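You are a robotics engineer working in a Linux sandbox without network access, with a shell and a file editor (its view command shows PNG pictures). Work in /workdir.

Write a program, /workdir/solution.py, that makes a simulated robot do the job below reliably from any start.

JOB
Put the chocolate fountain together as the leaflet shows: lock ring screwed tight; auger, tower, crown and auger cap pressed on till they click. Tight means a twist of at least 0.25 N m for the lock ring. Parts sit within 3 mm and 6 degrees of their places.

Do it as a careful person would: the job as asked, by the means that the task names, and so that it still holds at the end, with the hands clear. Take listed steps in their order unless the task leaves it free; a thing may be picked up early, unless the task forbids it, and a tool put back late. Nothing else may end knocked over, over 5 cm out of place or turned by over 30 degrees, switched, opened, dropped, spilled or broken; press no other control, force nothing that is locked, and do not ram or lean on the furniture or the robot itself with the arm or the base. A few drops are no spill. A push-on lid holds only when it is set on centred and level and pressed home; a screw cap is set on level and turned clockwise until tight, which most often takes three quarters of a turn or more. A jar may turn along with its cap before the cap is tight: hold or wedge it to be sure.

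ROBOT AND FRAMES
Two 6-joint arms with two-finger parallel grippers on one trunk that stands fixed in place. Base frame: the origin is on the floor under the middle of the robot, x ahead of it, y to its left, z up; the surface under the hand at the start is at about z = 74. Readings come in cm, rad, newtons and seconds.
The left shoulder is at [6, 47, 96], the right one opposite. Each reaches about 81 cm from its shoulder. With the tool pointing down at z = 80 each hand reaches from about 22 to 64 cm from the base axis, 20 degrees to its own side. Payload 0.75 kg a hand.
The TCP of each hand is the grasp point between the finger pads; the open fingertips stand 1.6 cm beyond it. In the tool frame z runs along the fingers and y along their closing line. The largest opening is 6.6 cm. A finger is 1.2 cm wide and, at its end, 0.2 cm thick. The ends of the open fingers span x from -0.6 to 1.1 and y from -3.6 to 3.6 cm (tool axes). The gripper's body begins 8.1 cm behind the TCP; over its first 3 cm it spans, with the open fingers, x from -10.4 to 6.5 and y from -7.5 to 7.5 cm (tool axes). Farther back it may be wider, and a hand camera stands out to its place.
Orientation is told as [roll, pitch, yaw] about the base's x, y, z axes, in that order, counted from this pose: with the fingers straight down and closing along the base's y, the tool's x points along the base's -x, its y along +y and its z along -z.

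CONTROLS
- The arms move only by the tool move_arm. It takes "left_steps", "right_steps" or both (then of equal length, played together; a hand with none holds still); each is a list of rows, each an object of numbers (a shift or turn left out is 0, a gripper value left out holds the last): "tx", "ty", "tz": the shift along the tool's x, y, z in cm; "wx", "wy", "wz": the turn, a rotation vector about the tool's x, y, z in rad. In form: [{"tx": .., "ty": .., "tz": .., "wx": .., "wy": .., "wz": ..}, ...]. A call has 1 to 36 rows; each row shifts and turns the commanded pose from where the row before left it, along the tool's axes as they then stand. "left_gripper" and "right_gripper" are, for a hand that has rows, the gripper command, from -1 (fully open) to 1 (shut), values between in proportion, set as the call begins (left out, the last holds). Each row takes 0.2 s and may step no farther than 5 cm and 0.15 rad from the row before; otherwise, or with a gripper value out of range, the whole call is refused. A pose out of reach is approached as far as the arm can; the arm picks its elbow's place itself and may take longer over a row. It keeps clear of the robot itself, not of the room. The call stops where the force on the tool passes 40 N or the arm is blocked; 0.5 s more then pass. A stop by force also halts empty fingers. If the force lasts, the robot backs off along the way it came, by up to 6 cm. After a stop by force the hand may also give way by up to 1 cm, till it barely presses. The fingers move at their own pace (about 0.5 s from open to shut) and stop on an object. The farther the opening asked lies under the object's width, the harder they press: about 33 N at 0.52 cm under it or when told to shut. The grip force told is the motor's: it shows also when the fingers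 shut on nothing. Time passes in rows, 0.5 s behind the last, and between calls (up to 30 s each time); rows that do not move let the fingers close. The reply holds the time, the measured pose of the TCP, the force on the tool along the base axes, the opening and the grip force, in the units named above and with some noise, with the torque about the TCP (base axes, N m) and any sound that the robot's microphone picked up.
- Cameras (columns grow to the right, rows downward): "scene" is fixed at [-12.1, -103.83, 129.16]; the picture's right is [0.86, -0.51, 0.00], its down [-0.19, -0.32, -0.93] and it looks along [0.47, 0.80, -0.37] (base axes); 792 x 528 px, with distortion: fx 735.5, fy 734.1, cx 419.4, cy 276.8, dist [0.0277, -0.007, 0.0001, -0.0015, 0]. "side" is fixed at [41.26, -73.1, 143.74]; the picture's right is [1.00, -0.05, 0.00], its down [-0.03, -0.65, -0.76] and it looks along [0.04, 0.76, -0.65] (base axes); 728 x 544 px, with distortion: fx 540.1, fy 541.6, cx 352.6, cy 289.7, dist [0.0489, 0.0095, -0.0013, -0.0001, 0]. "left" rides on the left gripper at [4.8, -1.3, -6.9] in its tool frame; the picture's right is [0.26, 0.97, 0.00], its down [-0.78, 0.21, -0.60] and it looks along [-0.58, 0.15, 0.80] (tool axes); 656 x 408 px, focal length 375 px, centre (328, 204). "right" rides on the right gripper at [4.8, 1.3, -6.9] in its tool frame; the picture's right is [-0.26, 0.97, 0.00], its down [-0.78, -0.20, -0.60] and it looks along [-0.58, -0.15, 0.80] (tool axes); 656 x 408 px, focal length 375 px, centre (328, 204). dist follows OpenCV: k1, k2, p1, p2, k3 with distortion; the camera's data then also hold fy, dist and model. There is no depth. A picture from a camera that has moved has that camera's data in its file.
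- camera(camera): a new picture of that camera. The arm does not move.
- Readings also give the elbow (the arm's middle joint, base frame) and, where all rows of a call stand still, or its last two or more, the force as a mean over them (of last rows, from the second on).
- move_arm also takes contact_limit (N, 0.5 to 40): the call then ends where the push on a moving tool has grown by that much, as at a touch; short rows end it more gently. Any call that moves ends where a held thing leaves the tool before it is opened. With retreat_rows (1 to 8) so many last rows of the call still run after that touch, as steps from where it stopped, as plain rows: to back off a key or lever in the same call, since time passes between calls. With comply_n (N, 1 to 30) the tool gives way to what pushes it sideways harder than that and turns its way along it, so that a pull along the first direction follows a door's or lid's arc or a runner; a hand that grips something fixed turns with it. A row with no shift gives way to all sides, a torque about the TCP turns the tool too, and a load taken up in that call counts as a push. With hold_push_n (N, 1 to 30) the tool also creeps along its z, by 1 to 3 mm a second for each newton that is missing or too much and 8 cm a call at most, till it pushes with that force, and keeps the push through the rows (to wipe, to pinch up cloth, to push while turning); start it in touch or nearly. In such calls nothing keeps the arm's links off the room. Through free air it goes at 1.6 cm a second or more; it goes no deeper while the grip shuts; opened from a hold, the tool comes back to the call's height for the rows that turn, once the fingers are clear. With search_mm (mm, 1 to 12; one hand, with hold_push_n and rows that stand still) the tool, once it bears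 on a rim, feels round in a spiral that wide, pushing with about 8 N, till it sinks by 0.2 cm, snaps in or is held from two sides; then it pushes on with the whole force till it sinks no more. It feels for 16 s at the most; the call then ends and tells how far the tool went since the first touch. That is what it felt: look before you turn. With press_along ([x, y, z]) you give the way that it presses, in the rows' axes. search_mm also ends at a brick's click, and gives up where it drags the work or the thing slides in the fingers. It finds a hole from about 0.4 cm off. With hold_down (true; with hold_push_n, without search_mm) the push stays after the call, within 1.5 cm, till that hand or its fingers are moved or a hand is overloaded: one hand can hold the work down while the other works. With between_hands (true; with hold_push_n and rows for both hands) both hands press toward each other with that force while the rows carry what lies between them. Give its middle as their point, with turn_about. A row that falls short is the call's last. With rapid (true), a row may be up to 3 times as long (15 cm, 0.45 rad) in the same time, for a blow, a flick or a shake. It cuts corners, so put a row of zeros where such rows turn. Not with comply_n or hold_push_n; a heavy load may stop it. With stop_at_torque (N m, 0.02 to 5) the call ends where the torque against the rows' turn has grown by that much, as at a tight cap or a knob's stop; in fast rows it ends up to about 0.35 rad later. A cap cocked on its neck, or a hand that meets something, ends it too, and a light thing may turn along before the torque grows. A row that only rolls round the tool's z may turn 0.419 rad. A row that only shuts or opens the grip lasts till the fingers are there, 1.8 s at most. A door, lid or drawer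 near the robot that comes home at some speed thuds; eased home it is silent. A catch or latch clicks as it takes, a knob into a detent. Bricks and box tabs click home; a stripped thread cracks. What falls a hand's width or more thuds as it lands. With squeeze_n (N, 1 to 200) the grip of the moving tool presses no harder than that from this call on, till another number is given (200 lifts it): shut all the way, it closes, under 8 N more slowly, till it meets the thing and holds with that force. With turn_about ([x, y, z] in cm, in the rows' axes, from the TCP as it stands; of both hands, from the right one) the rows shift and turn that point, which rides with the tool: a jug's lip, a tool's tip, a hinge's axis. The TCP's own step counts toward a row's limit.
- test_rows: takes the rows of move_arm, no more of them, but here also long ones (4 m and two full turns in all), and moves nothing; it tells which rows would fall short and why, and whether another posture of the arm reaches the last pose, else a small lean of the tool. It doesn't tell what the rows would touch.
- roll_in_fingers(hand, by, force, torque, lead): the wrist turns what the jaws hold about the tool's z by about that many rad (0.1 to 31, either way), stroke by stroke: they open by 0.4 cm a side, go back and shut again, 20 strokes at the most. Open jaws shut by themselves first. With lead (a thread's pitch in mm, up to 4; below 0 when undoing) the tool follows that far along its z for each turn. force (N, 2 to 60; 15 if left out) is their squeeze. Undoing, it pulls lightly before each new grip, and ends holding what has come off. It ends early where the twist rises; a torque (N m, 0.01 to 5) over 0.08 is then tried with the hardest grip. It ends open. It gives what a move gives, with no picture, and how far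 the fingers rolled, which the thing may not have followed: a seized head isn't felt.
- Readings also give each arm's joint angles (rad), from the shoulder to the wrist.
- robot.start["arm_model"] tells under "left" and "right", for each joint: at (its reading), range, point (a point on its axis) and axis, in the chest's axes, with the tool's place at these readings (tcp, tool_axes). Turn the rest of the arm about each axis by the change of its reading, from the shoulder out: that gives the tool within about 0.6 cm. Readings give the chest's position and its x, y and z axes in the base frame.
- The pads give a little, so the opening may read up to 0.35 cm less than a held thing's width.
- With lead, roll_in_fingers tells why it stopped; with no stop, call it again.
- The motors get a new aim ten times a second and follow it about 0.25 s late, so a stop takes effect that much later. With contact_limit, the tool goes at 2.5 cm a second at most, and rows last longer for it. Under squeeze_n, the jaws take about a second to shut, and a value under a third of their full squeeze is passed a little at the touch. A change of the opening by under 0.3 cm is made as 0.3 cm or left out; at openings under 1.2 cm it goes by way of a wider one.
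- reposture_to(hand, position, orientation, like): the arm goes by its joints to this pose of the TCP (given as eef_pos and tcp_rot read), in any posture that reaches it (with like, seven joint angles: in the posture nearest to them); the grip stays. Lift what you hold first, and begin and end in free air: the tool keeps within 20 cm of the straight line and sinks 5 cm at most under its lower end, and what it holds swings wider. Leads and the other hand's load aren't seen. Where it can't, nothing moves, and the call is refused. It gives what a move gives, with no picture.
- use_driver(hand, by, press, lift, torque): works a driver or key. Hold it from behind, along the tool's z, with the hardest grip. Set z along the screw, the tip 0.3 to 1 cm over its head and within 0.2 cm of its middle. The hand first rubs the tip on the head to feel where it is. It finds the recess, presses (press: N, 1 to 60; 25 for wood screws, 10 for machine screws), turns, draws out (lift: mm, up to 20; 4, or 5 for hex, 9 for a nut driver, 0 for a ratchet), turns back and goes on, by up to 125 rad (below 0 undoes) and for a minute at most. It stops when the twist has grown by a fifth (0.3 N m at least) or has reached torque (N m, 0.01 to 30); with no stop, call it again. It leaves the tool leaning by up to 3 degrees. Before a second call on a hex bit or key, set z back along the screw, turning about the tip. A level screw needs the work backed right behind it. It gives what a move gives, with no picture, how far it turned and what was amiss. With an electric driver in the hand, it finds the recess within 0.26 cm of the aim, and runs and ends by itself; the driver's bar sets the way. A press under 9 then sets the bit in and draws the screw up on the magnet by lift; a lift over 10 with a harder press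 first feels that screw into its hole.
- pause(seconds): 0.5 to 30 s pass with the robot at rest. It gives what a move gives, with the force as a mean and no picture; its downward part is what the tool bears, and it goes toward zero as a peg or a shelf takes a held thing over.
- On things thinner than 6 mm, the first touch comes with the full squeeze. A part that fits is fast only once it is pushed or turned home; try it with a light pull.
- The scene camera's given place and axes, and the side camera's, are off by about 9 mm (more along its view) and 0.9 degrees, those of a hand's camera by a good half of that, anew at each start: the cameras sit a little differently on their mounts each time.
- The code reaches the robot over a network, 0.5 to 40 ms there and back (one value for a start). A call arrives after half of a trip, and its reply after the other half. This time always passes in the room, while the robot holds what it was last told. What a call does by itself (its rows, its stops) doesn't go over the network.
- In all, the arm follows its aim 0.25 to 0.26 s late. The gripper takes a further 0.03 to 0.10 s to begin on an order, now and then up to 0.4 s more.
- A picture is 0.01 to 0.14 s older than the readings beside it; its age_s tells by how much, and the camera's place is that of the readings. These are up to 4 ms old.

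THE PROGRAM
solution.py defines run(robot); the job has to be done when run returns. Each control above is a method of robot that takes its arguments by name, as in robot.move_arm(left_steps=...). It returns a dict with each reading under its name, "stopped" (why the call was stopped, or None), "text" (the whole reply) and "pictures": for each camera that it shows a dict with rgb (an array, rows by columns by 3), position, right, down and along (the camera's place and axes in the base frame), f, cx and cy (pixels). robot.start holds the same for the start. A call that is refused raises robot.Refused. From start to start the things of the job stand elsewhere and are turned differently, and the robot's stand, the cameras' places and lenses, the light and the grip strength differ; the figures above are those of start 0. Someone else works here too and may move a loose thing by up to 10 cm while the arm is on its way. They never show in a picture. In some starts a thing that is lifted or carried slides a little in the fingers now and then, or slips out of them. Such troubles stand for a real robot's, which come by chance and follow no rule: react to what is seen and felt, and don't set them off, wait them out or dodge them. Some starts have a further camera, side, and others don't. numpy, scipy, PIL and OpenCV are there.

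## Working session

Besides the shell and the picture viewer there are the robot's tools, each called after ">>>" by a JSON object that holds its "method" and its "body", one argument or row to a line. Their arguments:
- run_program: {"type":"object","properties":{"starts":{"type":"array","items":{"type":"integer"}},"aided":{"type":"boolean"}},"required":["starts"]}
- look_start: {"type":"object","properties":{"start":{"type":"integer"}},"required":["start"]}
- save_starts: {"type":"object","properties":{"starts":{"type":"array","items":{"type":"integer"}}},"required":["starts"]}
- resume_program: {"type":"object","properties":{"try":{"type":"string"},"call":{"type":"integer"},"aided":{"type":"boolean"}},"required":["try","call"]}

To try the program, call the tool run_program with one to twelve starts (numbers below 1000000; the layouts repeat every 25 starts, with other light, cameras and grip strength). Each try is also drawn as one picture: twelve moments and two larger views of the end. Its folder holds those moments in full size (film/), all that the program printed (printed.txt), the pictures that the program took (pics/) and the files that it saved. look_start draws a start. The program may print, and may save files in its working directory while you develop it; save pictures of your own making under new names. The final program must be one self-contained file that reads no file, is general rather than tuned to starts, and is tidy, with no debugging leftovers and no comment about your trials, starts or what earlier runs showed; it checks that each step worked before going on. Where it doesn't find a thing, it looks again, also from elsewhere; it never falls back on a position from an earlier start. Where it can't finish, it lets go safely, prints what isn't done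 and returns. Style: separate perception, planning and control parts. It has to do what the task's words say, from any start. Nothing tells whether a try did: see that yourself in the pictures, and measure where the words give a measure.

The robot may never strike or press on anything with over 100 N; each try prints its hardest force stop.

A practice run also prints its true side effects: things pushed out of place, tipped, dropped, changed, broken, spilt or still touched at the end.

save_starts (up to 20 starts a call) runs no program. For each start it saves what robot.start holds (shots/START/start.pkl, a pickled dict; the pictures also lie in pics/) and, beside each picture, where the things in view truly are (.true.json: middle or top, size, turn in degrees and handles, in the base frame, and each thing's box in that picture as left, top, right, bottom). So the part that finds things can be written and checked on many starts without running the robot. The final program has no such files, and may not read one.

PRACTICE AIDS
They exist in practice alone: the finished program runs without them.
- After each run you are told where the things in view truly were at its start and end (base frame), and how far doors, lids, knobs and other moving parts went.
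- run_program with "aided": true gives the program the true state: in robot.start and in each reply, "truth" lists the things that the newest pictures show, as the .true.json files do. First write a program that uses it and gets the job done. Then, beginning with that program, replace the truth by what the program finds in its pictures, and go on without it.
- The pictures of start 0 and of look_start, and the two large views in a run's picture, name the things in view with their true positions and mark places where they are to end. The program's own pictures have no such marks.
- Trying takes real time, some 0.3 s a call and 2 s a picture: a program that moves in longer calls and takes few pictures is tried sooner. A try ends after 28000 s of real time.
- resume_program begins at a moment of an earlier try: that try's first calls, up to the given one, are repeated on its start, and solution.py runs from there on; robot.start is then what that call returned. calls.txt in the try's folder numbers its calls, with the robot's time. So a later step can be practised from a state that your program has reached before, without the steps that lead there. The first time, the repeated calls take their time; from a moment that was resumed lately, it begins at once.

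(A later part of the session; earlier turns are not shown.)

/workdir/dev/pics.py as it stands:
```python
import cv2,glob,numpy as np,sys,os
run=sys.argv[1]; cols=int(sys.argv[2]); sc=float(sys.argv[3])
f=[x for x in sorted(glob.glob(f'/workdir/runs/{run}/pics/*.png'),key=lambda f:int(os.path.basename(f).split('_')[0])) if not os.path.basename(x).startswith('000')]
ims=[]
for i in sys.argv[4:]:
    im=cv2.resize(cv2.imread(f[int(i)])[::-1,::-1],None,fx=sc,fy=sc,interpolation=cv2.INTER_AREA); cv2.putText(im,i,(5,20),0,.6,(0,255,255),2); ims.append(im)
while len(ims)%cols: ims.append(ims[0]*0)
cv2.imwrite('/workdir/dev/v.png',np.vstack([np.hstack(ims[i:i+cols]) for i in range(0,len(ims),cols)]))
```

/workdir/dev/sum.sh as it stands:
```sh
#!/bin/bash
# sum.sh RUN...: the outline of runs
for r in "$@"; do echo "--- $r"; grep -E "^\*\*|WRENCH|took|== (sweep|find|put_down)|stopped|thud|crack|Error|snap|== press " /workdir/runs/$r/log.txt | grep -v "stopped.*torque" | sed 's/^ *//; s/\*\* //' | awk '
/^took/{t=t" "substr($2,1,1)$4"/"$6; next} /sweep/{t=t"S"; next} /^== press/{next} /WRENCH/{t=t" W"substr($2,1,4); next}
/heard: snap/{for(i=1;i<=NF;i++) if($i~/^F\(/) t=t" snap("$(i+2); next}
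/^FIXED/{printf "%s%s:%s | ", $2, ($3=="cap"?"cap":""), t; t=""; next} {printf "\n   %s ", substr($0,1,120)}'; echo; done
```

>>> {"method": "run_program", "body": {
  "starts": [63,64,75,76,77,78,79,80,81,82],
  "aided": true
}}

```text
start 63: the program ran to its end; ended at 659 s after 639 calls; force stops 0; side effects: none; picture: runs/041_start63/film.png
truly, at the start (base frame, cm): fountain base middle [42.1, 5.6, 79.0], turned 57.0 degrees; fountain basin middle [36.7, 32.6, 76.0], turned -96.0 degrees; sealing ring middle [62.9, 44.7, 74.4], turned 74.0 degrees; large tier middle [34.5, -14.8, 75.8], turned 90.0 degrees; medium tier middle [50.3, -13.9, 75.5], turned 91.0 degrees; small tier middle [36.1, -32.6, 75.3], turned -157.0 degrees; lock ring middle [70.9, 33.3, 74.7], turned 150.0 degrees; auger middle [54.4, 34.8, 82.8], turned 111.0 degrees; fountain tower middle [52.1, -26.6, 76.2], turned 134.0 degrees; fountain crown middle [62.7, -39.0, 75.3], turned -99.0 degrees; auger cap middle [46.8, 49.4, 74.9], turned 60.0 degrees; auger block middle [54.4, 34.8, 74.9], turned -69.0 degrees
truly, at the end (base frame, cm): fountain base middle [42.2, 5.6, 79.0], turned 58.0 degrees; fountain basin middle [42.1, 5.7, 82.2], turned -109.0 degrees; sealing ring middle [42.1, 5.7, 81.0], turned 18.0 degrees; large tier middle [42.2, 5.7, 86.5], turned 57.0 degrees; medium tier middle [42.2, 5.7, 90.2], turned 103.0 degrees; small tier middle [42.2, 5.7, 93.7], turned -148.0 degrees; lock ring middle [42.2, 5.6, 82.1], turned 107.0 degrees; auger middle [42.2, 5.6, 90.9], turned 75.0 degrees; fountain tower middle [42.2, 5.6, 89.6], turned -117.0 degrees; fountain crown middle [42.2, 5.6, 96.7], turned 22.0 degrees; auger cap middle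 [42.2, 5.6, 99.1], turned 13.0 degrees; basket slat middle [43.5, -45.7, 76.4], turned 0.0 degrees; basket slat middle [43.5, -48.9, 76.4], turned 0.0 degrees; basket slat middle [43.5, -52.1, 76.4], turned 0.0 degrees; slat block middle [43.5, -50.5, 74.9], turned -90.0 degrees; basket slat middle [43.5, -55.3, 76.4], turned 0.0 degrees
The fountain is put together.

start 64: the program ran to its end; ended at 669 s after 642 calls; force stops 0; side effects: none; picture: runs/041_start64/film.png
truly, at the start (base frame, cm): fountain base middle [41.1, 5.9, 79.0], turned -172.0 degrees; fountain basin middle [36.6, 31.6, 76.0], turned 82.0 degrees; sealing ring middle [31.1, 49.4, 74.4], turned -8.0 degrees; large tier middle [35.5, -12.3, 75.8], turned 88.0 degrees; medium tier middle [53.2, -14.4, 75.5], turned -121.0 degrees; small tier middle [34.7, -28.1, 75.3], turned 108.0 degrees; lock ring middle [53.4, 22.9, 74.7], turned -97.0 degrees; auger middle [60.3, 37.2, 82.8], turned 75.0 degrees; fountain tower middle [36.0, -38.8, 76.2], turned -163.0 degrees; fountain crown middle [53.9, -31.3, 75.3], turned 16.0 degrees; auger cap middle [51.3, 39.1, 74.9], turned -39.0 degrees; fountain leaflet middle [75.0, 4.6, 87.3], turned -81.0 degrees
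truly, at the end (base frame, cm): fountain base middle [41.0, 5.8, 79.0], turned -176.0 degrees; fountain basin middle [41.0, 5.9, 82.2], turned 55.0 degrees; sealing ring middle [41.0, 5.8, 81.0], turned -77.0 degrees; large tier middle [40.9, 5.8, 86.5], turned 69.0 degrees; medium tier middle [41.0, 5.8, 90.2], turned -95.0 degrees; small tier middle [40.9, 5.7, 93.7], turned 106.0 degrees; lock ring middle [41.0, 5.8, 82.1], turned -134.0 degrees; auger middle [41.0, 5.8, 90.9], turned 29.0 degrees; fountain tower middle [41.0, 5.8, 89.6], turned -130.0 degrees; fountain crown middle [41.0, 5.8, 96.7], turned 73.0 degrees; auger cap middle [41.0, 5.8, 99.1], turned -84.0 degrees; basket slat middle [43.5, -45.7, 76.4], turned 0.0 degrees; basket slat middle [43.5, -48.9, 76.4], turned 0.0 degrees; basket slat middle [43.5, -52.1, 76.4], turned 0.0 degrees; slat block middle [43.5, -50.5, 74.9], turned -90.0 degrees; basket slat middle [43.5, -55.3, 76.4], turned 0.0 degrees
The fountain is put together.

start 75: the program ran to its end; ended at 665 s after 649 calls; force stops 0; side effects: none; picture: runs/041_start75/film.png
truly, at the start (base frame, cm): fountain base middle [46.5, 5.0, 79.0], turned -90.0 degrees; fountain basin middle [39.7, 26.4, 76.0], turned -85.0 degrees; sealing ring middle [65.2, 22.1, 74.4], turned 129.0 degrees; large tier middle [36.8, -15.9, 75.8], turned 98.0 degrees; medium tier middle [52.9, -12.1, 75.5], turned -83.0 degrees; small tier middle [33.9, -33.1, 75.3], turned -45.0 degrees; lock ring middle [47.6, 48.0, 74.7], turned -170.0 degrees; auger middle [61.3, 36.9, 82.8], turned 74.0 degrees; fountain tower middle [46.5, -34.3, 76.2], turned -166.0 degrees; fountain crown middle [65.4, -32.5, 75.3], turned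 -178.0 degrees; auger cap middle [53.7, 20.4, 74.9], turned 37.0 degrees; auger block middle [61.3, 36.9, 74.9], turned -106.0 degrees; basket slat middle [43.5, -45.7, 76.4], turned 0.0 degrees; fountain leaflet middle [73.8, -6.0, 87.3], turned -85.0 degrees; basket slat middle [43.5, -48.9, 76.4], turned 0.0 degrees
truly, at the end (base frame, cm): fountain base middle [46.4, 5.0, 79.0], turned -94.0 degrees; fountain basin middle [46.3, 5.0, 82.2], turned -100.0 degrees; sealing ring middle [46.4, 5.0, 81.0], turned 97.0 degrees; large tier middle [46.4, 5.0, 86.5], turned 75.0 degrees; medium tier middle [46.4, 4.9, 90.2], turned -64.0 degrees; small tier middle [46.4, 5.0, 93.7], turned 95.0 degrees; lock ring middle [46.4, 5.0, 82.1], turned 146.0 degrees; auger middle [46.4, 5.0, 90.9], turned 43.0 degrees; fountain tower middle [46.4, 5.0, 89.6], turned -118.0 degrees; fountain crown middle [46.4, 5.0, 96.7], turned -144.0 degrees; auger cap middle [46.4, 5.0, 99.1], turned 34.0 degrees; basket slat middle [43.5, -45.7, 76.4], turned 0.0 degrees; basket slat middle [43.5, -48.9, 76.4], turned 0.0 degrees; basket slat middle [43.5, -52.1, 76.4], turned 0.0 degrees; slat block middle [43.5, -50.5, 74.9], turned -90.0 degrees; basket slat middle [43.5, -55.3, 76.4], turned 0.0 degrees
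The fountain is put together.

start 76: the program ran to its end; ended at 757 s after 723 calls; force stops 0; side effects: none; picture: runs/041_start76/film.png
truly, at the start (base frame, cm): fountain base middle [34.7, 3.9, 79.0], turned -29.0 degrees; fountain basin middle [36.3, 26.0, 76.0], turned 172.0 degrees; sealing ring middle [62.3, 9.8, 74.4], turned 117.0 degrees; large tier middle [33.8, -17.9, 75.8], turned 97.0 degrees; medium tier middle [58.3, -13.4, 75.5], turned 66.0 degrees; small tier middle [39.9, -36.0, 75.3], turned 72.0 degrees; lock ring middle [72.8, 30.7, 74.7], turned 33.0 degrees; auger middle [51.5, 33.3, 82.8], turned 93.0 degrees; fountain tower middle [49.5, -22.1, 76.2], turned 157.0 degrees; fountain crown middle [51.6, 1.3, 75.3], turned -87.0 degrees; auger cap middle [59.9, 42.9, 74.9], turned -64.0 degrees; auger block middle [51.5, 33.3, 74.9], turned -87.0 degrees
truly, at the end (base frame, cm): fountain base middle [34.3, 4.1, 79.0], turned -32.0 degrees; fountain basin middle [34.3, 4.2, 82.2], turned 160.0 degrees; sealing ring middle [34.3, 4.1, 81.0], turned 116.0 degrees; large tier middle [34.4, 4.2, 86.5], turned 67.0 degrees; medium tier middle [34.3, 4.2, 90.2], turned 95.0 degrees; small tier middle [34.4, 4.2, 93.7], turned 134.0 degrees; lock ring middle [34.3, 4.1, 82.1], turned -3.0 degrees; auger middle [34.3, 4.1, 90.9], turned 42.0 degrees; fountain tower middle [34.3, 4.1, 89.6], turned 174.0 degrees; fountain crown middle [34.3, 4.1, 96.7], turned -100.0 degrees; auger cap middle [34.3, 4.1, 99.1], turned -105.0 degrees; basket slat middle [43.5, -45.7, 76.4], turned 0.0 degrees; basket slat middle [43.5, -48.9, 76.4], turned 0.0 degrees; basket slat middle [43.5, -52.1, 76.4], turned 0.0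 degrees; slat block middle [43.5, -50.5, 74.9], turned -90.0 degrees; basket slat middle [43.5, -55.3, 76.4], turned 0.0 degrees
sealing ring: the sealing ring is not where it was
sealing ring: the sealing ring is not seen between the fingers
sealing ring: the sealing ring sits awkwardly in the fingers
The fountain is put together.

start 77: the program ran to its end; ended at 667 s after 671 calls; force stops 0; side effects: none; picture: runs/041_start77/film.png
truly, at the start (base frame, cm): fountain base middle [50.9, 5.9, 79.0], turned -73.0 degrees; fountain basin middle [35.6, 42.9, 76.0], turned 106.0 degrees; sealing ring middle [61.5, 29.4, 74.4], turned 16.0 degrees; large tier middle [32.0, -18.6, 75.8], turned -5.0 degrees; medium tier middle [49.9, -22.0, 75.5], turned 55.0 degrees; small tier middle [33.7, -32.8, 75.3], turned -150.0 degrees; lock ring middle [51.9, 30.4, 74.7], turned 143.0 degrees; auger middle [51.2, 41.9, 82.8], turned 85.0 degrees; fountain tower middle [64.9, -39.4, 76.2], turned 144.0 degrees; fountain crown middle [34.0, 5.7, 75.3], turned 24.0 degrees; auger cap middle [48.4, 20.0, 74.9], turned 36.0 degrees; basket slat middle [43.5, -45.7, 76.4], turned 0.0 degrees
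truly, at the end (base frame, cm): fountain base middle [50.9, 6.0, 79.0], turned -73.0 degrees; fountain basin middle [51.0, 6.1, 82.2], turned 57.0 degrees; sealing ring middle [50.9, 6.0, 81.0], turned 11.0 degrees; large tier middle [51.0, 6.0, 86.5], turned -106.0 degrees; medium tier middle [50.9, 6.1, 90.2], turned 74.0 degrees; small tier middle [51.0, 6.0, 93.7], turned -9.0 degrees; lock ring middle [50.9, 6.0, 82.1], turned 78.0 degrees; auger middle [50.9, 6.0, 90.9], turned 42.0 degrees; fountain tower middle [50.9, 6.0, 89.6], turned -130.0 degrees; fountain crown middle [50.9, 6.0, 96.7], turned 42.0 degrees; auger cap middle [50.9, 6.0, 99.1], turned 26.0 degrees; basket slat middle [43.5, -45.7, 76.4], turned 0.0 degrees; basket slat middle [43.5, -48.9, 76.4], turned 0.0 degrees; basket slat middle [43.5, -52.1, 76.4], turned 0.0 degrees; slat block middle [43.5, -50.5, 74.9], turned -90.0 degrees; basket slat middle [43.5, -55.3, 76.4], turned 0.0 degrees
sealing ring: the sealing ring is not seen between the fingers
The fountain is put together.

start 78: the program ran to its end; ended at 637 s after 635 calls; force stops 0; side effects: none; picture: runs/041_start78/film.png
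truly, at the start (base frame, cm): fountain base middle [46.3, 9.4, 79.0], turned -84.0 degrees; fountain basin middle [38.5, 28.0, 76.0], turned 90.0 degrees; sealing ring middle [59.3, 38.1, 74.4], turned -131.0 degrees; large tier middle [37.8, -15.6, 75.8], turned 70.0 degrees; medium tier middle [55.7, -8.1, 75.5], turned 0.0 degrees; small tier middle [36.9, -30.9, 75.3], turned -16.0 degrees; lock ring middle [59.0, 24.4, 74.7], turned 101.0 degrees; auger middle [39.4, 45.1, 82.8], turned 72.0 degrees; fountain tower middle [50.5, -30.5, 76.2], turned -176.0 degrees; fountain crown middle [72.3, -21.2, 75.3], turned 43.0 degrees; auger cap middle [48.1, 50.3, 74.9], turned 69.0 degrees; auger block middle [39.4, 45.1, 74.9], turned -108.0 degrees
truly, at the end (base frame, cm): fountain base middle [46.3, 9.4, 79.0], turned -86.0 degrees; fountain basin middle [46.2, 9.4, 82.2], turned 81.0 degrees; sealing ring middle [46.2, 9.4, 81.0], turned -177.0 degrees; large tier middle [46.3, 9.4, 86.5], turned 65.0 degrees; medium tier middle [46.2, 9.4, 90.2], turned 16.0 degrees; small tier middle [46.3, 9.4, 93.7], turned -6.0 degrees; lock ring middle [46.3, 9.4, 82.1], turned 78.0 degrees; auger middle [46.3, 9.4, 90.9], turned 34.0 degrees; fountain tower middle [46.3, 9.4, 89.6], turned -125.0 degrees; fountain crown middle [46.3, 9.4, 96.7], turned 83.0 degrees; auger cap middle [46.3, 9.4, 99.1], turned 25.0 degrees; auger block middle [39.2, 45.2, 74.9], turned -107.0 degrees; basket slat middle [43.5, -45.7, 76.4], turned 0.0 degrees; basket slat middle [43.5, -48.9, 76.4], turned 0.0 degrees; basket slat middle [43.5, -52.1, 76.4], turned 0.0 degrees; slat block middle [43.5, -50.5, 74.9], turned -90.0 degrees
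The fountain is put together.

start 79: the program ran to its end; ended at 716 s after 666 calls; force stops 0; side effects: none; picture: runs/041_start79/film.png
truly, at the start (base frame, cm): fountain base middle [38.0, 5.5, 79.0], turned -49.0 degrees; fountain basin middle [36.9, 29.4, 76.0], turned 87.0 degrees; sealing ring middle [69.3, 25.7, 74.4], turned 39.0 degrees; large tier middle [36.4, -14.0, 75.8], turned 88.0 degrees; medium tier middle [59.8, -7.2, 75.5], turned 95.0 degrees; small tier middle [48.5, -27.4, 75.3], turned 11.0 degrees; lock ring middle [63.0, 7.7, 74.7], turned 53.0 degrees; auger middle [55.4, 42.5, 82.8], turned 70.0 degrees; fountain tower middle [62.1, -32.7, 76.2], turned -73.0 degrees; fountain crown middle [35.0, -26.8, 75.3], turned 60.0 degrees; auger cap middle [53.0, 24.3, 74.9], turned 31.0 degrees; auger block middle [55.4, 42.5, 74.9], turned -110.0 degrees
truly, at the end (base frame, cm): fountain base middle [38.0, 5.6, 79.0], turned -56.0 degrees; fountain basin middle [38.0, 5.7, 82.2], turned 59.0 degrees; sealing ring middle [37.9, 5.6, 81.0], turned -14.0 degrees; large tier middle [38.0, 5.7, 86.5], turned -3.0 degrees; medium tier middle [38.0, 5.7, 90.2], turned 121.0 degrees; small tier middle [38.0, 5.6, 93.7], turned 43.0 degrees; lock ring middle [38.0, 5.6, 82.1], turned 18.0 degrees; auger middle [38.0, 5.6, 90.9], turned 30.0 degrees; fountain tower middle [38.0, 5.6, 89.6], turned -127.0 degrees; fountain crown middle [38.0, 5.6, 96.7], turned 75.0 degrees; auger cap middle [38.0, 5.6, 99.1], turned 18.0 degrees; basket slat middle [43.5, -45.7, 76.4], turned 0.0 degrees; basket slat middle [43.5, -48.9, 76.4], turned 0.0 degrees; basket slat middle [43.5, -52.1, 76.4], turned 0.0 degrees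; slat block middle [43.5, -50.5, 74.9], turned -90.0 degrees; basket slat middle [43.5, -55.3, 76.4], turned 0.0 degrees
basin: the basin is not where it was
The fountain is put together.

start 80: the program ran to its end; ended at 700 s after 646 calls; force stops 0; side effects: none; picture: runs/041_start80/film.png
truly, at the start (base frame, cm): fountain base middle [38.4, 12.4, 79.0], turned 105.0 degrees; fountain basin middle [36.8, 37.6, 76.0], turned 99.0 degrees; sealing ring middle [48.9, 58.2, 74.4], turned 177.0 degrees; large tier middle [37.0, -8.2, 75.8], turned 97.0 degrees; medium tier middle [60.1, -13.7, 75.5], turned -48.0 degrees; small tier middle [32.1, -31.9, 75.3], turned -102.0 degrees; lock ring middle [31.0, 53.0, 74.7], turned -132.0 degrees; auger middle [52.5, 39.9, 82.8], turned 53.0 degrees; fountain tower middle [54.5, -33.7, 76.2], turned 3.0 degrees; fountain crown middle [34.7, -21.5, 75.3], turned -105.0 degrees; auger cap middle [50.6, 51.1, 74.9], turned 17.0 degrees; auger block middle [52.5, 39.9, 74.9], turned -127.0 degrees
truly, at the end (base frame, cm): fountain base middle [38.0, 12.6, 79.0], turned 104.0 degrees; fountain basin middle [37.9, 12.7, 82.2], turned 61.0 degrees; sealing ring middle [38.0, 12.6, 81.0], turned 126.0 degrees; large tier middle [38.0, 12.6, 86.5], turned 113.0 degrees; medium tier middle [38.0, 12.7, 90.2], turned -16.0 degrees; small tier middle [38.0, 12.7, 93.7], turned 140.0 degrees; lock ring middle [38.0, 12.6, 82.1], turned 161.0 degrees; auger middle [38.0, 12.6, 90.9], turned 25.0 degrees; fountain tower middle [38.0, 12.6, 89.6], turned -129.0 degrees; fountain crown middle [38.0, 12.6, 96.7], turned -104.0 degrees; auger cap middle [38.0, 12.6, 99.1], turned -17.0 degrees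; basket slat middle [43.5, -40.7, 76.4], turned 0.0 degrees; basket slat middle [43.5, -43.9, 76.4], turned 0.0 degrees; basket slat middle [43.5, -47.1, 76.4], turned 0.0 degrees; basket slat middle [43.5, -50.3, 76.4], turned 0.0 degrees; slat block middle [43.5, -45.5, 74.9], turned -90.0 degrees
sealing ring: the base is not where it should be
The fountain is put together.

start 81: the program ran to its end; ended at 758 s after 725 calls; force stops 0; side effects: none; picture: runs/041_start81/film.png
truly, at the start (base frame, cm): fountain base middle [47.0, 7.0, 79.0], turned -136.0 degrees; fountain basin middle [36.9, 31.9, 76.0], turned 83.0 degrees; sealing ring middle [71.8, 35.3, 74.4], turned -30.0 degrees; large tier middle [30.8, -19.3, 75.8], turned 10.0 degrees; medium tier middle [58.1, -12.7, 75.5], turned -3.0 degrees; small tier middle [31.9, -35.5, 75.3], turned 80.0 degrees; lock ring middle [52.6, 23.8, 74.7], turned -146.0 degrees; auger middle [52.9, 45.7, 82.8], turned 80.0 degrees; fountain tower middle [49.1, -33.0, 76.2], turned 28.0 degrees; fountain crown middle [62.8, -26.1, 75.3], turned 66.0 degrees; auger cap middle [61.7, 35.2, 74.9], turned 45.0 degrees; auger block middle [52.9, 45.7, 74.9], turned -100.0 degrees; basket slat middle [43.5, -45.7, 76.4], turned 0.0 degrees
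truly, at the end (base frame, cm): fountain base middle [47.0, 7.0, 79.0], turned -135.0 degrees; fountain basin middle [46.9, 7.0, 82.2], turned 69.0 degrees; sealing ring middle [47.0, 7.0, 81.0], turned -56.0 degrees; large tier middle [47.0, 7.1, 86.5], turned -103.0 degrees; medium tier middle [47.0, 7.0, 90.2], turned 19.0 degrees; small tier middle [47.1, 7.0, 93.7], turned -122.0 degrees; lock ring middle [47.0, 7.0, 82.1], turned -136.0 degrees; auger middle [47.0, 7.0, 90.9], turned 36.0 degrees; fountain tower middle [47.0, 7.0, 89.6], turned -118.0 degrees; fountain crown middle [47.0, 7.0, 96.7], turned 101.0 degrees; auger cap middle [47.0, 7.0, 99.1], turned 20.0 degrees; basket slat middle [43.5, -45.7, 76.4], turned 0.0 degrees; basket slat middle [43.5, -48.9, 76.4], turned 0.0 degrees; basket slat middle [43.5, -52.1, 76.4], turned 0.0 degrees; slat block middle [43.5, -50.5, 74.9], turned -90.0 degrees; basket slat middle [43.5, -55.3, 76.4], turned 0.0 degrees
large tier: the large tier has slipped out of the fingers
The fountain is put together.

start 82: the program ran to its end; ended at 670 s after 660 calls; force stops 0; side effects: none; picture: runs/041_start82/film.png
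truly, at the start (base frame, cm): fountain base middle [42.2, 5.5, 79.0], turned 175.0 degrees; fountain basin middle [38.0, 26.1, 76.0], turned 92.0 degrees; sealing ring middle [56.7, 9.6, 74.4], turned -48.0 degrees; large tier middle [36.4, -17.1, 75.8], turned 62.0 degrees; medium tier middle [54.3, -15.0, 75.5], turned -18.0 degrees; small tier middle [68.7, -25.1, 75.3], turned 151.0 degrees; lock ring middle [35.3, 41.1, 74.7], turned -176.0 degrees; auger middle [46.9, 45.0, 82.8], turned 64.0 degrees; fountain tower middle [39.8, -38.6, 76.2], turned 7.0 degrees; fountain crown middle [56.4, -0.2, 75.3], turned -61.0 degrees; auger cap middle [59.9, 40.3, 74.9], turned -166.0 degrees; basket slat middle [43.5, -45.7, 76.4], turned 0.0 degrees; auger block middle [46.9, 45.0, 74.9], turned -116.0 degrees
truly, at the end (base frame, cm): fountain base middle [42.2, 5.5, 79.0], turned 176.0 degrees; fountain basin middle [42.1, 5.6, 82.2], turned 70.0 degrees; sealing ring middle [42.2, 5.5, 81.0], turned -7.0 degrees; large tier middle [42.2, 5.5, 86.5], turned 42.0 degrees; medium tier middle [42.2, 5.5, 90.2], turned 7.0 degrees; small tier middle [42.2, 5.5, 93.7], turned -173.0 degrees; lock ring middle [42.2, 5.5, 82.1], turned 133.0 degrees; auger middle [42.2, 5.5, 90.9], turned 14.0 degrees; fountain tower middle [42.2, 5.5, 89.6], turned -96.0 degrees; fountain crown middle [42.2, 5.5, 96.7], turned -80.0 degrees; auger cap middle [42.2, 5.5, 99.1], turned 148.0 degrees; basket slat middle [43.5, -45.7, 76.4], turned 0.0 degrees; basket slat middle [43.5, -48.9, 76.4], turned 0.0 degrees; basket slat middle [43.5, -52.1, 76.4], turned 0.0 degrees; slat block middle [43.5, -50.5, 74.9], turned -90.0 degrees; basket slat middle [43.5, -55.3, 76.4],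 turned 0.0 degrees
tower: the right hand has lost its load
small tier: the small tier is not where it was
The fountain is put together.
```

```bash
cd /workdir/dev; ./sum.sh 041_start{63,64,75,76,77,78,79,80,81,82}
```

```text
--- 041_start63
basin: l0/0.0 | sealing: l8/0.0 | lock: l24/0.4 l8/1.2 W0.61 | auger: l90/0.0 snap(21) | tower: r65/0.5 snap(24) | large: r55/0.5 | medium: r50/0.1 | small: r40/0.0 | crown: r40/0.2S l12/0.1 snap(14) | augercap: l40/0.0S l20/0.4 snap(15) | 
   SAID The fountain is put together. 
--- 041_start64
basin: l10/0.0 | sealing: l8/0.0 | lock: l8/0.0 l0/1.2 W0.81 | auger: l15/0.0 snap(24) | tower: r-60/2.0 snap(16) | large: r55/0.6 | medium: r50/0.1S | small: r40/0.1S | crown: r45/0.1 l12/0.1 snap(23) | augercap: l20/0.0 l20/0.4 snap(14) | 
   SAID The fountain is put together. 
--- 041_start75
basin: l10/0.0 | sealing: l24/0.7 | lock: l8/0.0 l8/2.1 W0.55 | auger: l75/0.0 snap(19) | tower: r-75/0.9 snap(28) | large: r55/0.5 | medium: r50/0.1S | small: r45/0.4S | crown: r45/0.0S l20/0.4 snap(18) | augercap: l30/0.1S l20/0.4 snap(22) | 
   SAID The fountain is put together. 
--- 041_start76
basin: l10/0.0 | 
   SAID sealing ring: the sealing ring is not where it was 
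   == find sealing ring 
   SAID sealing ring: the sealing ring is not seen between the fingers 
   == find sealing ring 
   SAID sealing ring: the sealing ring sits awkwardly in the fingers 
   == put_down sealing ring sealing: l44/5.6 l44/5.4 l0/3.0 | lock: l35/3.2 l0/1.2 W0.50 | auger: l60/0.0SS snap(20) | tower: r-75/1.2 snap(22) | large: r55/0.5 | medium: r50/0.1 | small: r45/0.0 | crown: r50/0.6 l12/0.1 snap(21) | augercap: l10/0.0 l12/0.1 snap(19) | 
   SAID The fountain is put together. 
--- 041_start77
basin: l10/0.0 | 
   SAID sealing ring: the sealing ring is not seen between the fingers 
   == find sealing ring sealing: l16/0.0 l24/1.7S | lock: l16/0.1 l24/2.9 W0.64 | auger: l90/0.0 snap(24) | tower: r65/0.6 snap(17) | large: r55/0.7 | medium: r55/0.2 | small: r50/0.7 | crown: l30/0.0 l28/0.7 snap(27) | augercap: l40/0.0 l28/0.7 snap(21) | 
   SAID The fountain is put together. 
--- 041_start78
basin: l0/0.0 | sealing: l0/0.0 | lock: l8/0.0 l8/1.2 W0.81 | auger: l15/0.0 snap(27) | tower: r65/0.6 snap(26) | large: r55/0.4 | medium: r55/0.2S | small: r50/0.4 | crown: r50/0.6 l12/0.2 snap(21) | augercap: l20/0.0 l20/0.4 snap(27) | 
   SAID The fountain is put together. 
--- 041_start79

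   SAID basin: the basin is not where it was 
   == find basin basin: l10/0.0 | sealing: l24/2.0S | lock: l35/2.5S l8/1.2 W0.56 | auger: l15/0.0 snap(16) | tower: r65/0.9 snap(18) | large: r55/0.7 | medium: r55/0.2 | small: r45/0.0 | crown: r30/0.0 l12/0.1 snap(19) | augercap: l10/0.0 l12/0.1 snap(15) | 
   SAID The fountain is put together. 
--- 041_start80
basin: l30/0.0 | 
   SAID sealing ring: the base is not where it should be 
   == find base sealing: l16/0.0SS | lock: l0/0.0 l0/1.2 W0.69 | auger: l75/0.0 snap(22) | tower: r-75/2.2 snap(18) | large: r55/0.6 | medium: r55/0.2 | small: r45/1.8 | crown: r45/0.3 l12/0.1 snap(18) | augercap: l20/0.0 l12/0.1 snap(17) | 
   SAID The fountain is put together. 
--- 041_start81
basin: l0/0.0 | sealing: l24/1.6S | lock: l8/0.0S l8/1.7 W0.62 | auger: l30/0.0 snap(13) | tower: r65/0.4 snap(26) | 
   #387 t=440.9 repo r0 (30.56 -19.33 82.66) F(1 0 -0) T0.07 w 0.0 24.5 stopped (right hand): the held thing left the tool; 
   SAID large tier: the large tier has slipped out of the fingers 
   == find large tier large: r55/0.9 r60/2.0SSSSSS | medium: r50/0.1 | small: r50/0.4 | crown: r45/0.1 l20/0.4 snap(20) | augercap: l20/0.0S l20/0.4 snap(17) | 
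   SAID The fountain is put together. 
--- 041_start82
basin: l10/0.0 | sealing: l30/6.2 | lock: l8/0.0 l0/1.2 W0.57 | auger: l75/0.0 snap(12) | 
   #294 t=348.3 move r5 (38.96 -38.51 80.49) F(1 -0 0) T0.06 w 0.0 23.4 stopped in row 5 (right hand): the held thing left  
   SAID tower: the right hand has lost its load 
   == find tower tower: r65/3.2 r55/3.8 snap(20) | large: r55/0.5 | medium: r50/0.1 | 
   SAID small tier: the small tier is not where it was 
   == find small tier small: r45/1.0 | crown: r50/1.3 l12/0.1 snap(18) | augercap: l20/0.0 l20/0.4 snap(23) | 
   SAID The fountain is put together. 
```

```bash
cd /workdir/dev; cat show.sh; awk '/find large tier/{p=1} /FIXED large/{p=0} p' ../runs/041_start81/log.txt | grep -E "^ +>|==|took|settled" | cut -c1-170 | head -90
```

```text
#!/bin/bash
# show.sh RUN from-pattern [to-pattern]: the log without pictures and small moves
sed -n "/$2/,/${3:-^cpu}/p" /workdir/runs/$1/log.txt | grep -v "^  #[0-9]* t=[0-9.]* move [lr]1 .*[0-9]$" | grep -v "^  #[0-9]* P.*[0-9] $" | cut -c1-${W:-150}
== find large tier
== take large tier
    settled True (-0.01 -0.04 -0.09) (0.0 -0.1) q (30 51 88 35 91 -156)
    took right tilt 60 cost 2.0
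== bring large tier
    > large tier mid(0.34 -0.14 27.68) foot(0.35 -0.14) lean(-0.3 0.2) TRUE(0.2 -0.1 27.5) tilt 2 yaw -99.0 baseyaw -135.0
== watch left 2.383242259595873
    > large tier mid(0.14 -0.16 27.47) foot(0.09 -0.24) lean(1.5 2.6) TRUE(0.2 -0.1 27.5) tilt 2 yaw -99.0 baseyaw -135.0
    > large tier mid(0.10 -0.10 25.99) foot(0.10 -0.10) lean(-0.1 0.0) TRUE(0.1 0.0 26.0) tilt 1 yaw -99.0 baseyaw -135.0
== thread large tier tower 5.41
== watch left 0.7794589281652522
    > large tier mid(0.09 -0.03 26.06) foot(0.09 -0.01) lean(0.0 -0.8) TRUE(0.0 0.0 26.0) tilt 1 yaw -99.0 baseyaw -135.0
    settled True (-0.01 0.08 -0.00) (-0.5 0.7) q (54 30 69 -2 19 -3)
    > large tier mid(-0.10 -0.04 14.62) foot(-0.15 -0.07) lean(1.7 1.3) TRUE(-0.1 0.0 14.5) tilt 2 yaw -99.0 baseyaw -135.0
    settled True (0.01 0.10 0.20) (0.2 -0.2) q (54 38 78 -9 3 3)
    > large tier mid(0.25 -0.09 14.19) foot(0.28 -0.09) lean(-0.8 0.1) TRUE(-0.2 0.2 14.2) tilt 0 yaw -99.0 baseyaw -135.0
== sweep
    > large tier mid(0.10 0.17 14.31) foot(0.10 0.18) lean(-0.1 -0.2) TRUE(-0.1 0.3 14.3) tilt 0 yaw -99.0 baseyaw -135.0
    settled False (0.04 0.23 -0.08) (-0.2 -0.2) q (54 38 78 -11 2 7)
    > large tier mid(0.18 0.03 14.62) foot(0.19 0.03) lean(-0.3 0.1) TRUE(-0.2 0.3 14.7) tilt 0 yaw -99.0 baseyaw -135.0
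    settled True (-0.02 -0.04 -0.07) (-0.1 0.4) q (54 38 78 -8 1 3)
    > large tier mid(-0.01 0.34 14.33) foot(-0.01 0.33) lean(0.0 0.6) TRUE(-0.1 0.3 14.2) tilt 1 yaw -99.0 baseyaw -135.0
== sweep
    > large tier mid(-0.05 -0.01 13.57) foot(-0.14 -0.10) lean(2.8 3.2) TRUE(0.0 -0.1 13.5) tilt 4 yaw -98.0 baseyaw -135.0
== set_down large tier
    > large tier mid(-0.40 0.41 11.27) foot(-0.43 0.39) lean(1.0 0.4) TRUE(0.1 0.1 10.8) tilt 0 yaw -95.0 baseyaw -135.0
== sweep
    > large tier mid(-0.51 0.52 11.33) foot(-0.55 0.50) lean(1.3 0.5) TRUE(0.1 0.1 10.8) tilt 0 yaw -95.0 baseyaw -135.0
== sweep
    > large tier mid(-0.20 0.47 11.25) foot(-0.24 0.42) lean(1.3 1.4) TRUE(0.2 0.1 10.8) tilt 1 yaw -95.0 baseyaw -135.0
== sweep
    > large tier mid(-0.33 0.62 11.53) foot(-0.29 0.57) lean(-1.2 1.4) TRUE(-0.2 -0.2 11.0) tilt 0 yaw -103.0 baseyaw -135.0
== thread large tier tower 5.41
== watch left 0.6949683633642952
    > large tier mid(-0.43 0.15 11.50) foot(-0.41 0.09) lean(-0.9 1.8) TRUE(-0.2 -0.2 11.0) tilt 0 yaw -103.0 baseyaw -135.0
    settled False (0.12 -0.45 -0.03) (-0.0 0.3) q (53 44 85 -9 -25 4)
    > large tier mid(-0.47 -0.24 13.84) foot(-0.52 -0.17) lean(1.7 -2.0) TRUE(-0.3 -0.2 13.7) tilt 3 yaw -103.0 baseyaw -135.0
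    settled False (-0.03 -0.17 -0.13) (0.1 0.2) q (54 40 85 -6 -21 -1)
    > large tier mid(-0.22 -0.31 14.29) foot(-0.18 -0.24) lean(-1.4 -2.3) TRUE(-0.1 -0.2 14.2) tilt 3 yaw -103.0 baseyaw -135.0
== sweep
    > large tier mid(0.09 -0.10 13.36) foot(0.10 -0.09) lean(-0.3 -0.2) TRUE(0.1 0.0 13.3) tilt 1 yaw -103.0 baseyaw -135.0
== set_down large tier
    > large tier mid(0.06 0.05 10.89) foot(0.08 0.06) lean(-0.9 -0.3) TRUE(0.0 0.1 10.8) tilt 1 yaw -103.0 baseyaw -135.0
== let_go large tier base
    > large tier mid(0.04 0.02 10.88) foot(0.06 0.03) lean(-0.8 -0.3) TRUE(0.0 0.1 10.8) tilt 0 yaw -103.0 baseyaw -135.0
```

```bash
cd /workdir/dev; awk '/mount sealing/{p=1} /FIXED sealing/{p=0} p' ../runs/041_start80/log.txt | grep -vE " (move|repo) " | cut -c1-190 | head -70
```

```text
== mount sealing ring
== take sealing ring
  #82 P37 l sealing ring:0.82/219 auger cap:0.87/46 
  #84 P38 l sealing ring:0.89/279 auger cap:1.00/38 
  #86 P39 l sealing ring:0.91/342 auger cap:1.00/23 
    settled True (0.06 0.08 0.01) (-0.1 -0.0) q (-16 31 110 4 24 2)
    took left tilt 16 cost 0.0
== bring sealing ring
  #91 P40 l sealing ring:0.91/292 
  #95 P41 l base:0.56/64 basin:0.96/242 sealing ring:0.92/292 
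  #96 P42 r 
    > sealing ring mid(-0.06 -0.13 13.22) foot(-0.06 -0.13) lean(-0.3 0.1) TRUE(0.0 -0.1 13.2) tilt 1 yaw 125.0 baseyaw 105.0
== watch right 1.1552025264856054
  #98 P43 l base:0.62/63 basin:0.96/241 sealing ring:0.92/292 
  #99 P44 r base:0.66/100 basin:0.78/261 sealing ring:0.79/53 
    > sealing ring mid(-0.06 -0.16 13.22) foot(-0.05 -0.16) lean(-0.3 -0.0) TRUE(0.0 -0.1 13.2) tilt 1 yaw 125.0 baseyaw 105.0
  #101 P45 l base:0.80/59 basin:0.90/261 sealing ring:0.94/292 
  #102 P46 r base:0.55/86 basin:0.80/243 sealing ring:0.47/64 NOT ['base', 'sealing ring']
    > sealing ring mid(-0.20 -0.12 11.14) foot(-0.20 -0.12) lean(0.1 0.2) TRUE(-0.2 -0.1 11.1) tilt 2 yaw 125.0 baseyaw 105.0
== thread sealing ring base 8.72
== watch right -0.4204742057116151
  #105 P47 l base:0.78/55 basin:0.93/264 sealing ring:0.93/292 
  #106 P48 r base:0.68/95 basin:0.82/304 (disturbed) sealing ring:0.77/69 
    > sealing ring mid(-0.17 -0.11 11.17) foot(-0.19 -0.10) lean(2.2 -1.0) TRUE(-0.2 -0.1 11.1) tilt 2 yaw 125.0 baseyaw 105.0
    settled True (0.04 -0.12 0.03) (0.0 -0.5) q (46 21 100 0 45 13)
  #109 P49 l base:0.91/85 (disturbed) sealing ring:0.91/271 
  #110 P50 l base:0.89/85 basin:0.75/209 sealing ring:0.88/274 
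  #111 P51 r base:0.83/36 basin:0.82/292 (disturbed) sealing ring:0.68/63 
    > sealing ring mid(0.03 -0.01 9.12) foot(0.03 0.00) lean(0.3 -1.5) TRUE(0.1 0.0 9.0) tilt 1 yaw 124.0 baseyaw 105.0
    settled True (-0.09 0.04 0.00) (0.1 0.2) q (46 22 103 -0 39 17)
  #115 P52 l base:0.89/94 basin:0.74/217 (disturbed) sealing ring:0.91/233 
  #116 P53 r base:0.87/31 basin:0.81/286 sealing ring:0.79/57 
    > sealing ring mid(0.16 -0.10 8.50) foot(0.10 -0.07) lean(8.7 -4.8) TRUE(0.2 -0.1 8.5) tilt 10 yaw 127.0 baseyaw 105.0
== sweep
  #118 P54 l base:0.84/106 basin:0.70/223 (disturbed) sealing ring:0.92/181 
  #119 P55 r base:0.83/35 basin:0.78/274 sealing ring:0.78/49 
    > sealing ring mid(0.02 -0.02 8.10) foot(-0.08 0.04) lean(14.1 -8.8) TRUE(0.1 -0.1 8.1) tilt 17 yaw 126.0 baseyaw 105.0
== set_down sealing ring
  #121 P56 l (disturbed) base:0.66/114 (disturbed) basin:0.94/206 (disturbed) sealing ring:0.81/74 
  #122 P57 r (disturbed) base:0.71/52 (disturbed) basin:0.74/260 sealing ring:0.58/38 
    > sealing ring mid(0.31 0.40 7.80) foot(0.26 0.49) lean(7.5 -12.9) TRUE(0.0 -0.1 8.0) tilt 12 yaw 121.0 baseyaw 105.0
== sweep
  #125 P58 l 
  #126 P59 r basin:0.19/210 sealing ring:0.41/22 NOT ['basin']
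  #127 P60 l 
  #128 P61 r basin:0.25/201 sealing ring:0.41/22 NOT ['basin']
** SAID sealing ring: the base is not where it should be
== free_hands sealing ring
== let_go sealing ring base
== mount sealing ring
== find base
  #136 P62 l medium tier:0.92/93 (disturbed) auger:0.88/52 
  #139 P63 r base:0.67/100 basin:0.81/318 (disturbed) sealing ring:0.63/82 auger cap:0.58/24 auger:0.87/111 
```

```bash
cd /workdir/dev; sed -n '/#110 P50/,/FIXED sealing/p' ../runs/041_start80/log.txt | cut -c1-190 | head -70; python pics.py 041_start80 3 0.7 54 56 58 55 57 59
```

```text
  #110 P50 l base:0.89/85 basin:0.75/209 sealing ring:0.88/274 
  #111 P51 r base:0.83/36 basin:0.82/292 (disturbed) sealing ring:0.68/63 
    > sealing ring mid(0.03 -0.01 9.12) foot(0.03 0.00) lean(0.3 -1.5) TRUE(0.1 0.0 9.0) tilt 1 yaw 124.0 baseyaw 105.0
  #112 t=120.4 move l1 (38.53 13.45 84.84) F(5 -5 -2) T-0.12 w 4.49 28.1
  #113 t=121.1 move l1 (38.69 13.42 84.88) F(1 -2 0) T-0.07 w 4.49 27.9
    settled True (-0.09 0.04 0.00) (0.1 0.2) q (46 22 103 -0 39 17)
  #114 t=122.5 move l4 (38.85 13.45 84.32) F(1 1 8) T-0.01 w 4.49 28.3
  #115 P52 l base:0.89/94 basin:0.74/217 (disturbed) sealing ring:0.91/233 
  #116 P53 r base:0.87/31 basin:0.81/286 sealing ring:0.79/57 
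    > sealing ring mid(0.16 -0.10 8.50) foot(0.10 -0.07) lean(8.7 -4.8) TRUE(0.2 -0.1 8.5) tilt 10 yaw 127.0 baseyaw 105.0
== sweep
  #117 t=129.2 move l29 (38.90 14.09 83.68) F(-2 4 0) T-0.06 w 4.45 27.7
  #118 P54 l base:0.84/106 basin:0.70/223 (disturbed) sealing ring:0.92/181 
  #119 P55 r base:0.83/35 basin:0.78/274 sealing ring:0.78/49 
    > sealing ring mid(0.02 -0.02 8.10) foot(-0.08 0.04) lean(14.1 -8.8) TRUE(0.1 -0.1 8.1) tilt 17 yaw 126.0 baseyaw 105.0
== set_down sealing ring
  #120 t=132.6 move l12 (40.34 14.75 83.22) F(-7 6 18) T0.18 w 4.49 28.9
  #121 P56 l (disturbed) base:0.66/114 (disturbed) basin:0.94/206 (disturbed) sealing ring:0.81/74 
  #122 P57 r (disturbed) base:0.71/52 (disturbed) basin:0.74/260 sealing ring:0.58/38 
    > sealing ring mid(0.31 0.40 7.80) foot(0.26 0.49) lean(7.5 -12.9) TRUE(0.0 -0.1 8.0) tilt 12 yaw 121.0 baseyaw 105.0
== sweep
  #123 t=139.5 move l30 (40.77 14.68 82.50) F(-9 8 16) T0.05 w 4.33 24.1
  #124 t=140.7 move l3 (40.75 14.70 82.49) F(2 -2 8) T0.07 w 4.33 23.7
  #125 P58 l 
  #126 P59 r basin:0.19/210 sealing ring:0.41/22 NOT ['basin']
  #127 P60 l 
  #128 P61 r basin:0.25/201 sealing ring:0.41/22 NOT ['basin']
** SAID sealing ring: the base is not where it should be
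== free_hands sealing ring
  #129 t=142.3 move l3 (40.76 14.69 82.49) F(-1 -2 2) T0.10 w 4.33 24.2
== let_go sealing ring base
  #130 t=143.2 move l1 (40.95 14.60 83.12) F(-1 1 5) T-0.05 w 6.28 0.0
  #131 t=145.0 move l6 (37.55 18.83 85.59) F(4 -4 -5) T0.00 w 6.44 0.0
== mount sealing ring
== find base
  #132 t=147.9 repo r0 (27.79 -40.12 105.72) F(0 2 -1) T-0.01 w 6.59 0.1
  #133 t=148.6 move l1 (37.51 18.85 85.61) F(4 -4 -5) T-0.01 w 6.44 0.1
  #134 t=149.8 repo l0 (38.40 17.87 96.03) F(1 0 -4) T-0.02 w 6.44 0.1
  #135 t=153.6 repo l0 (33.81 17.76 106.36) F(-6 6 -4) T0.11 w 6.44 0.0
  #136 P62 l medium tier:0.92/93 (disturbed) auger:0.88/52 
basin:0.87/274   #137 t=155.6 repo l0 (27.14 39.45 106.25) F(5 -2 2) T0.06 w 6.44 0.2
  #138 t=157.3 repo r0 (31.68 1.16 96.53) F(-4 -8 -1) T0.05 w 6.59 0.2
  #139 P63 r base:0.67/100 basin:0.81/318 (disturbed) sealing ring:0.63/82 auger cap:0.58/24 auger:0.87/111 
** FIXED sealing ring (0.02 -0.12 0.16 -0.31 -1.17 -0.00)  TRUE(-0.1 -0.1 6.6) tilt 0 yaw 126.0 baseyaw 104.0 t 157.3
```

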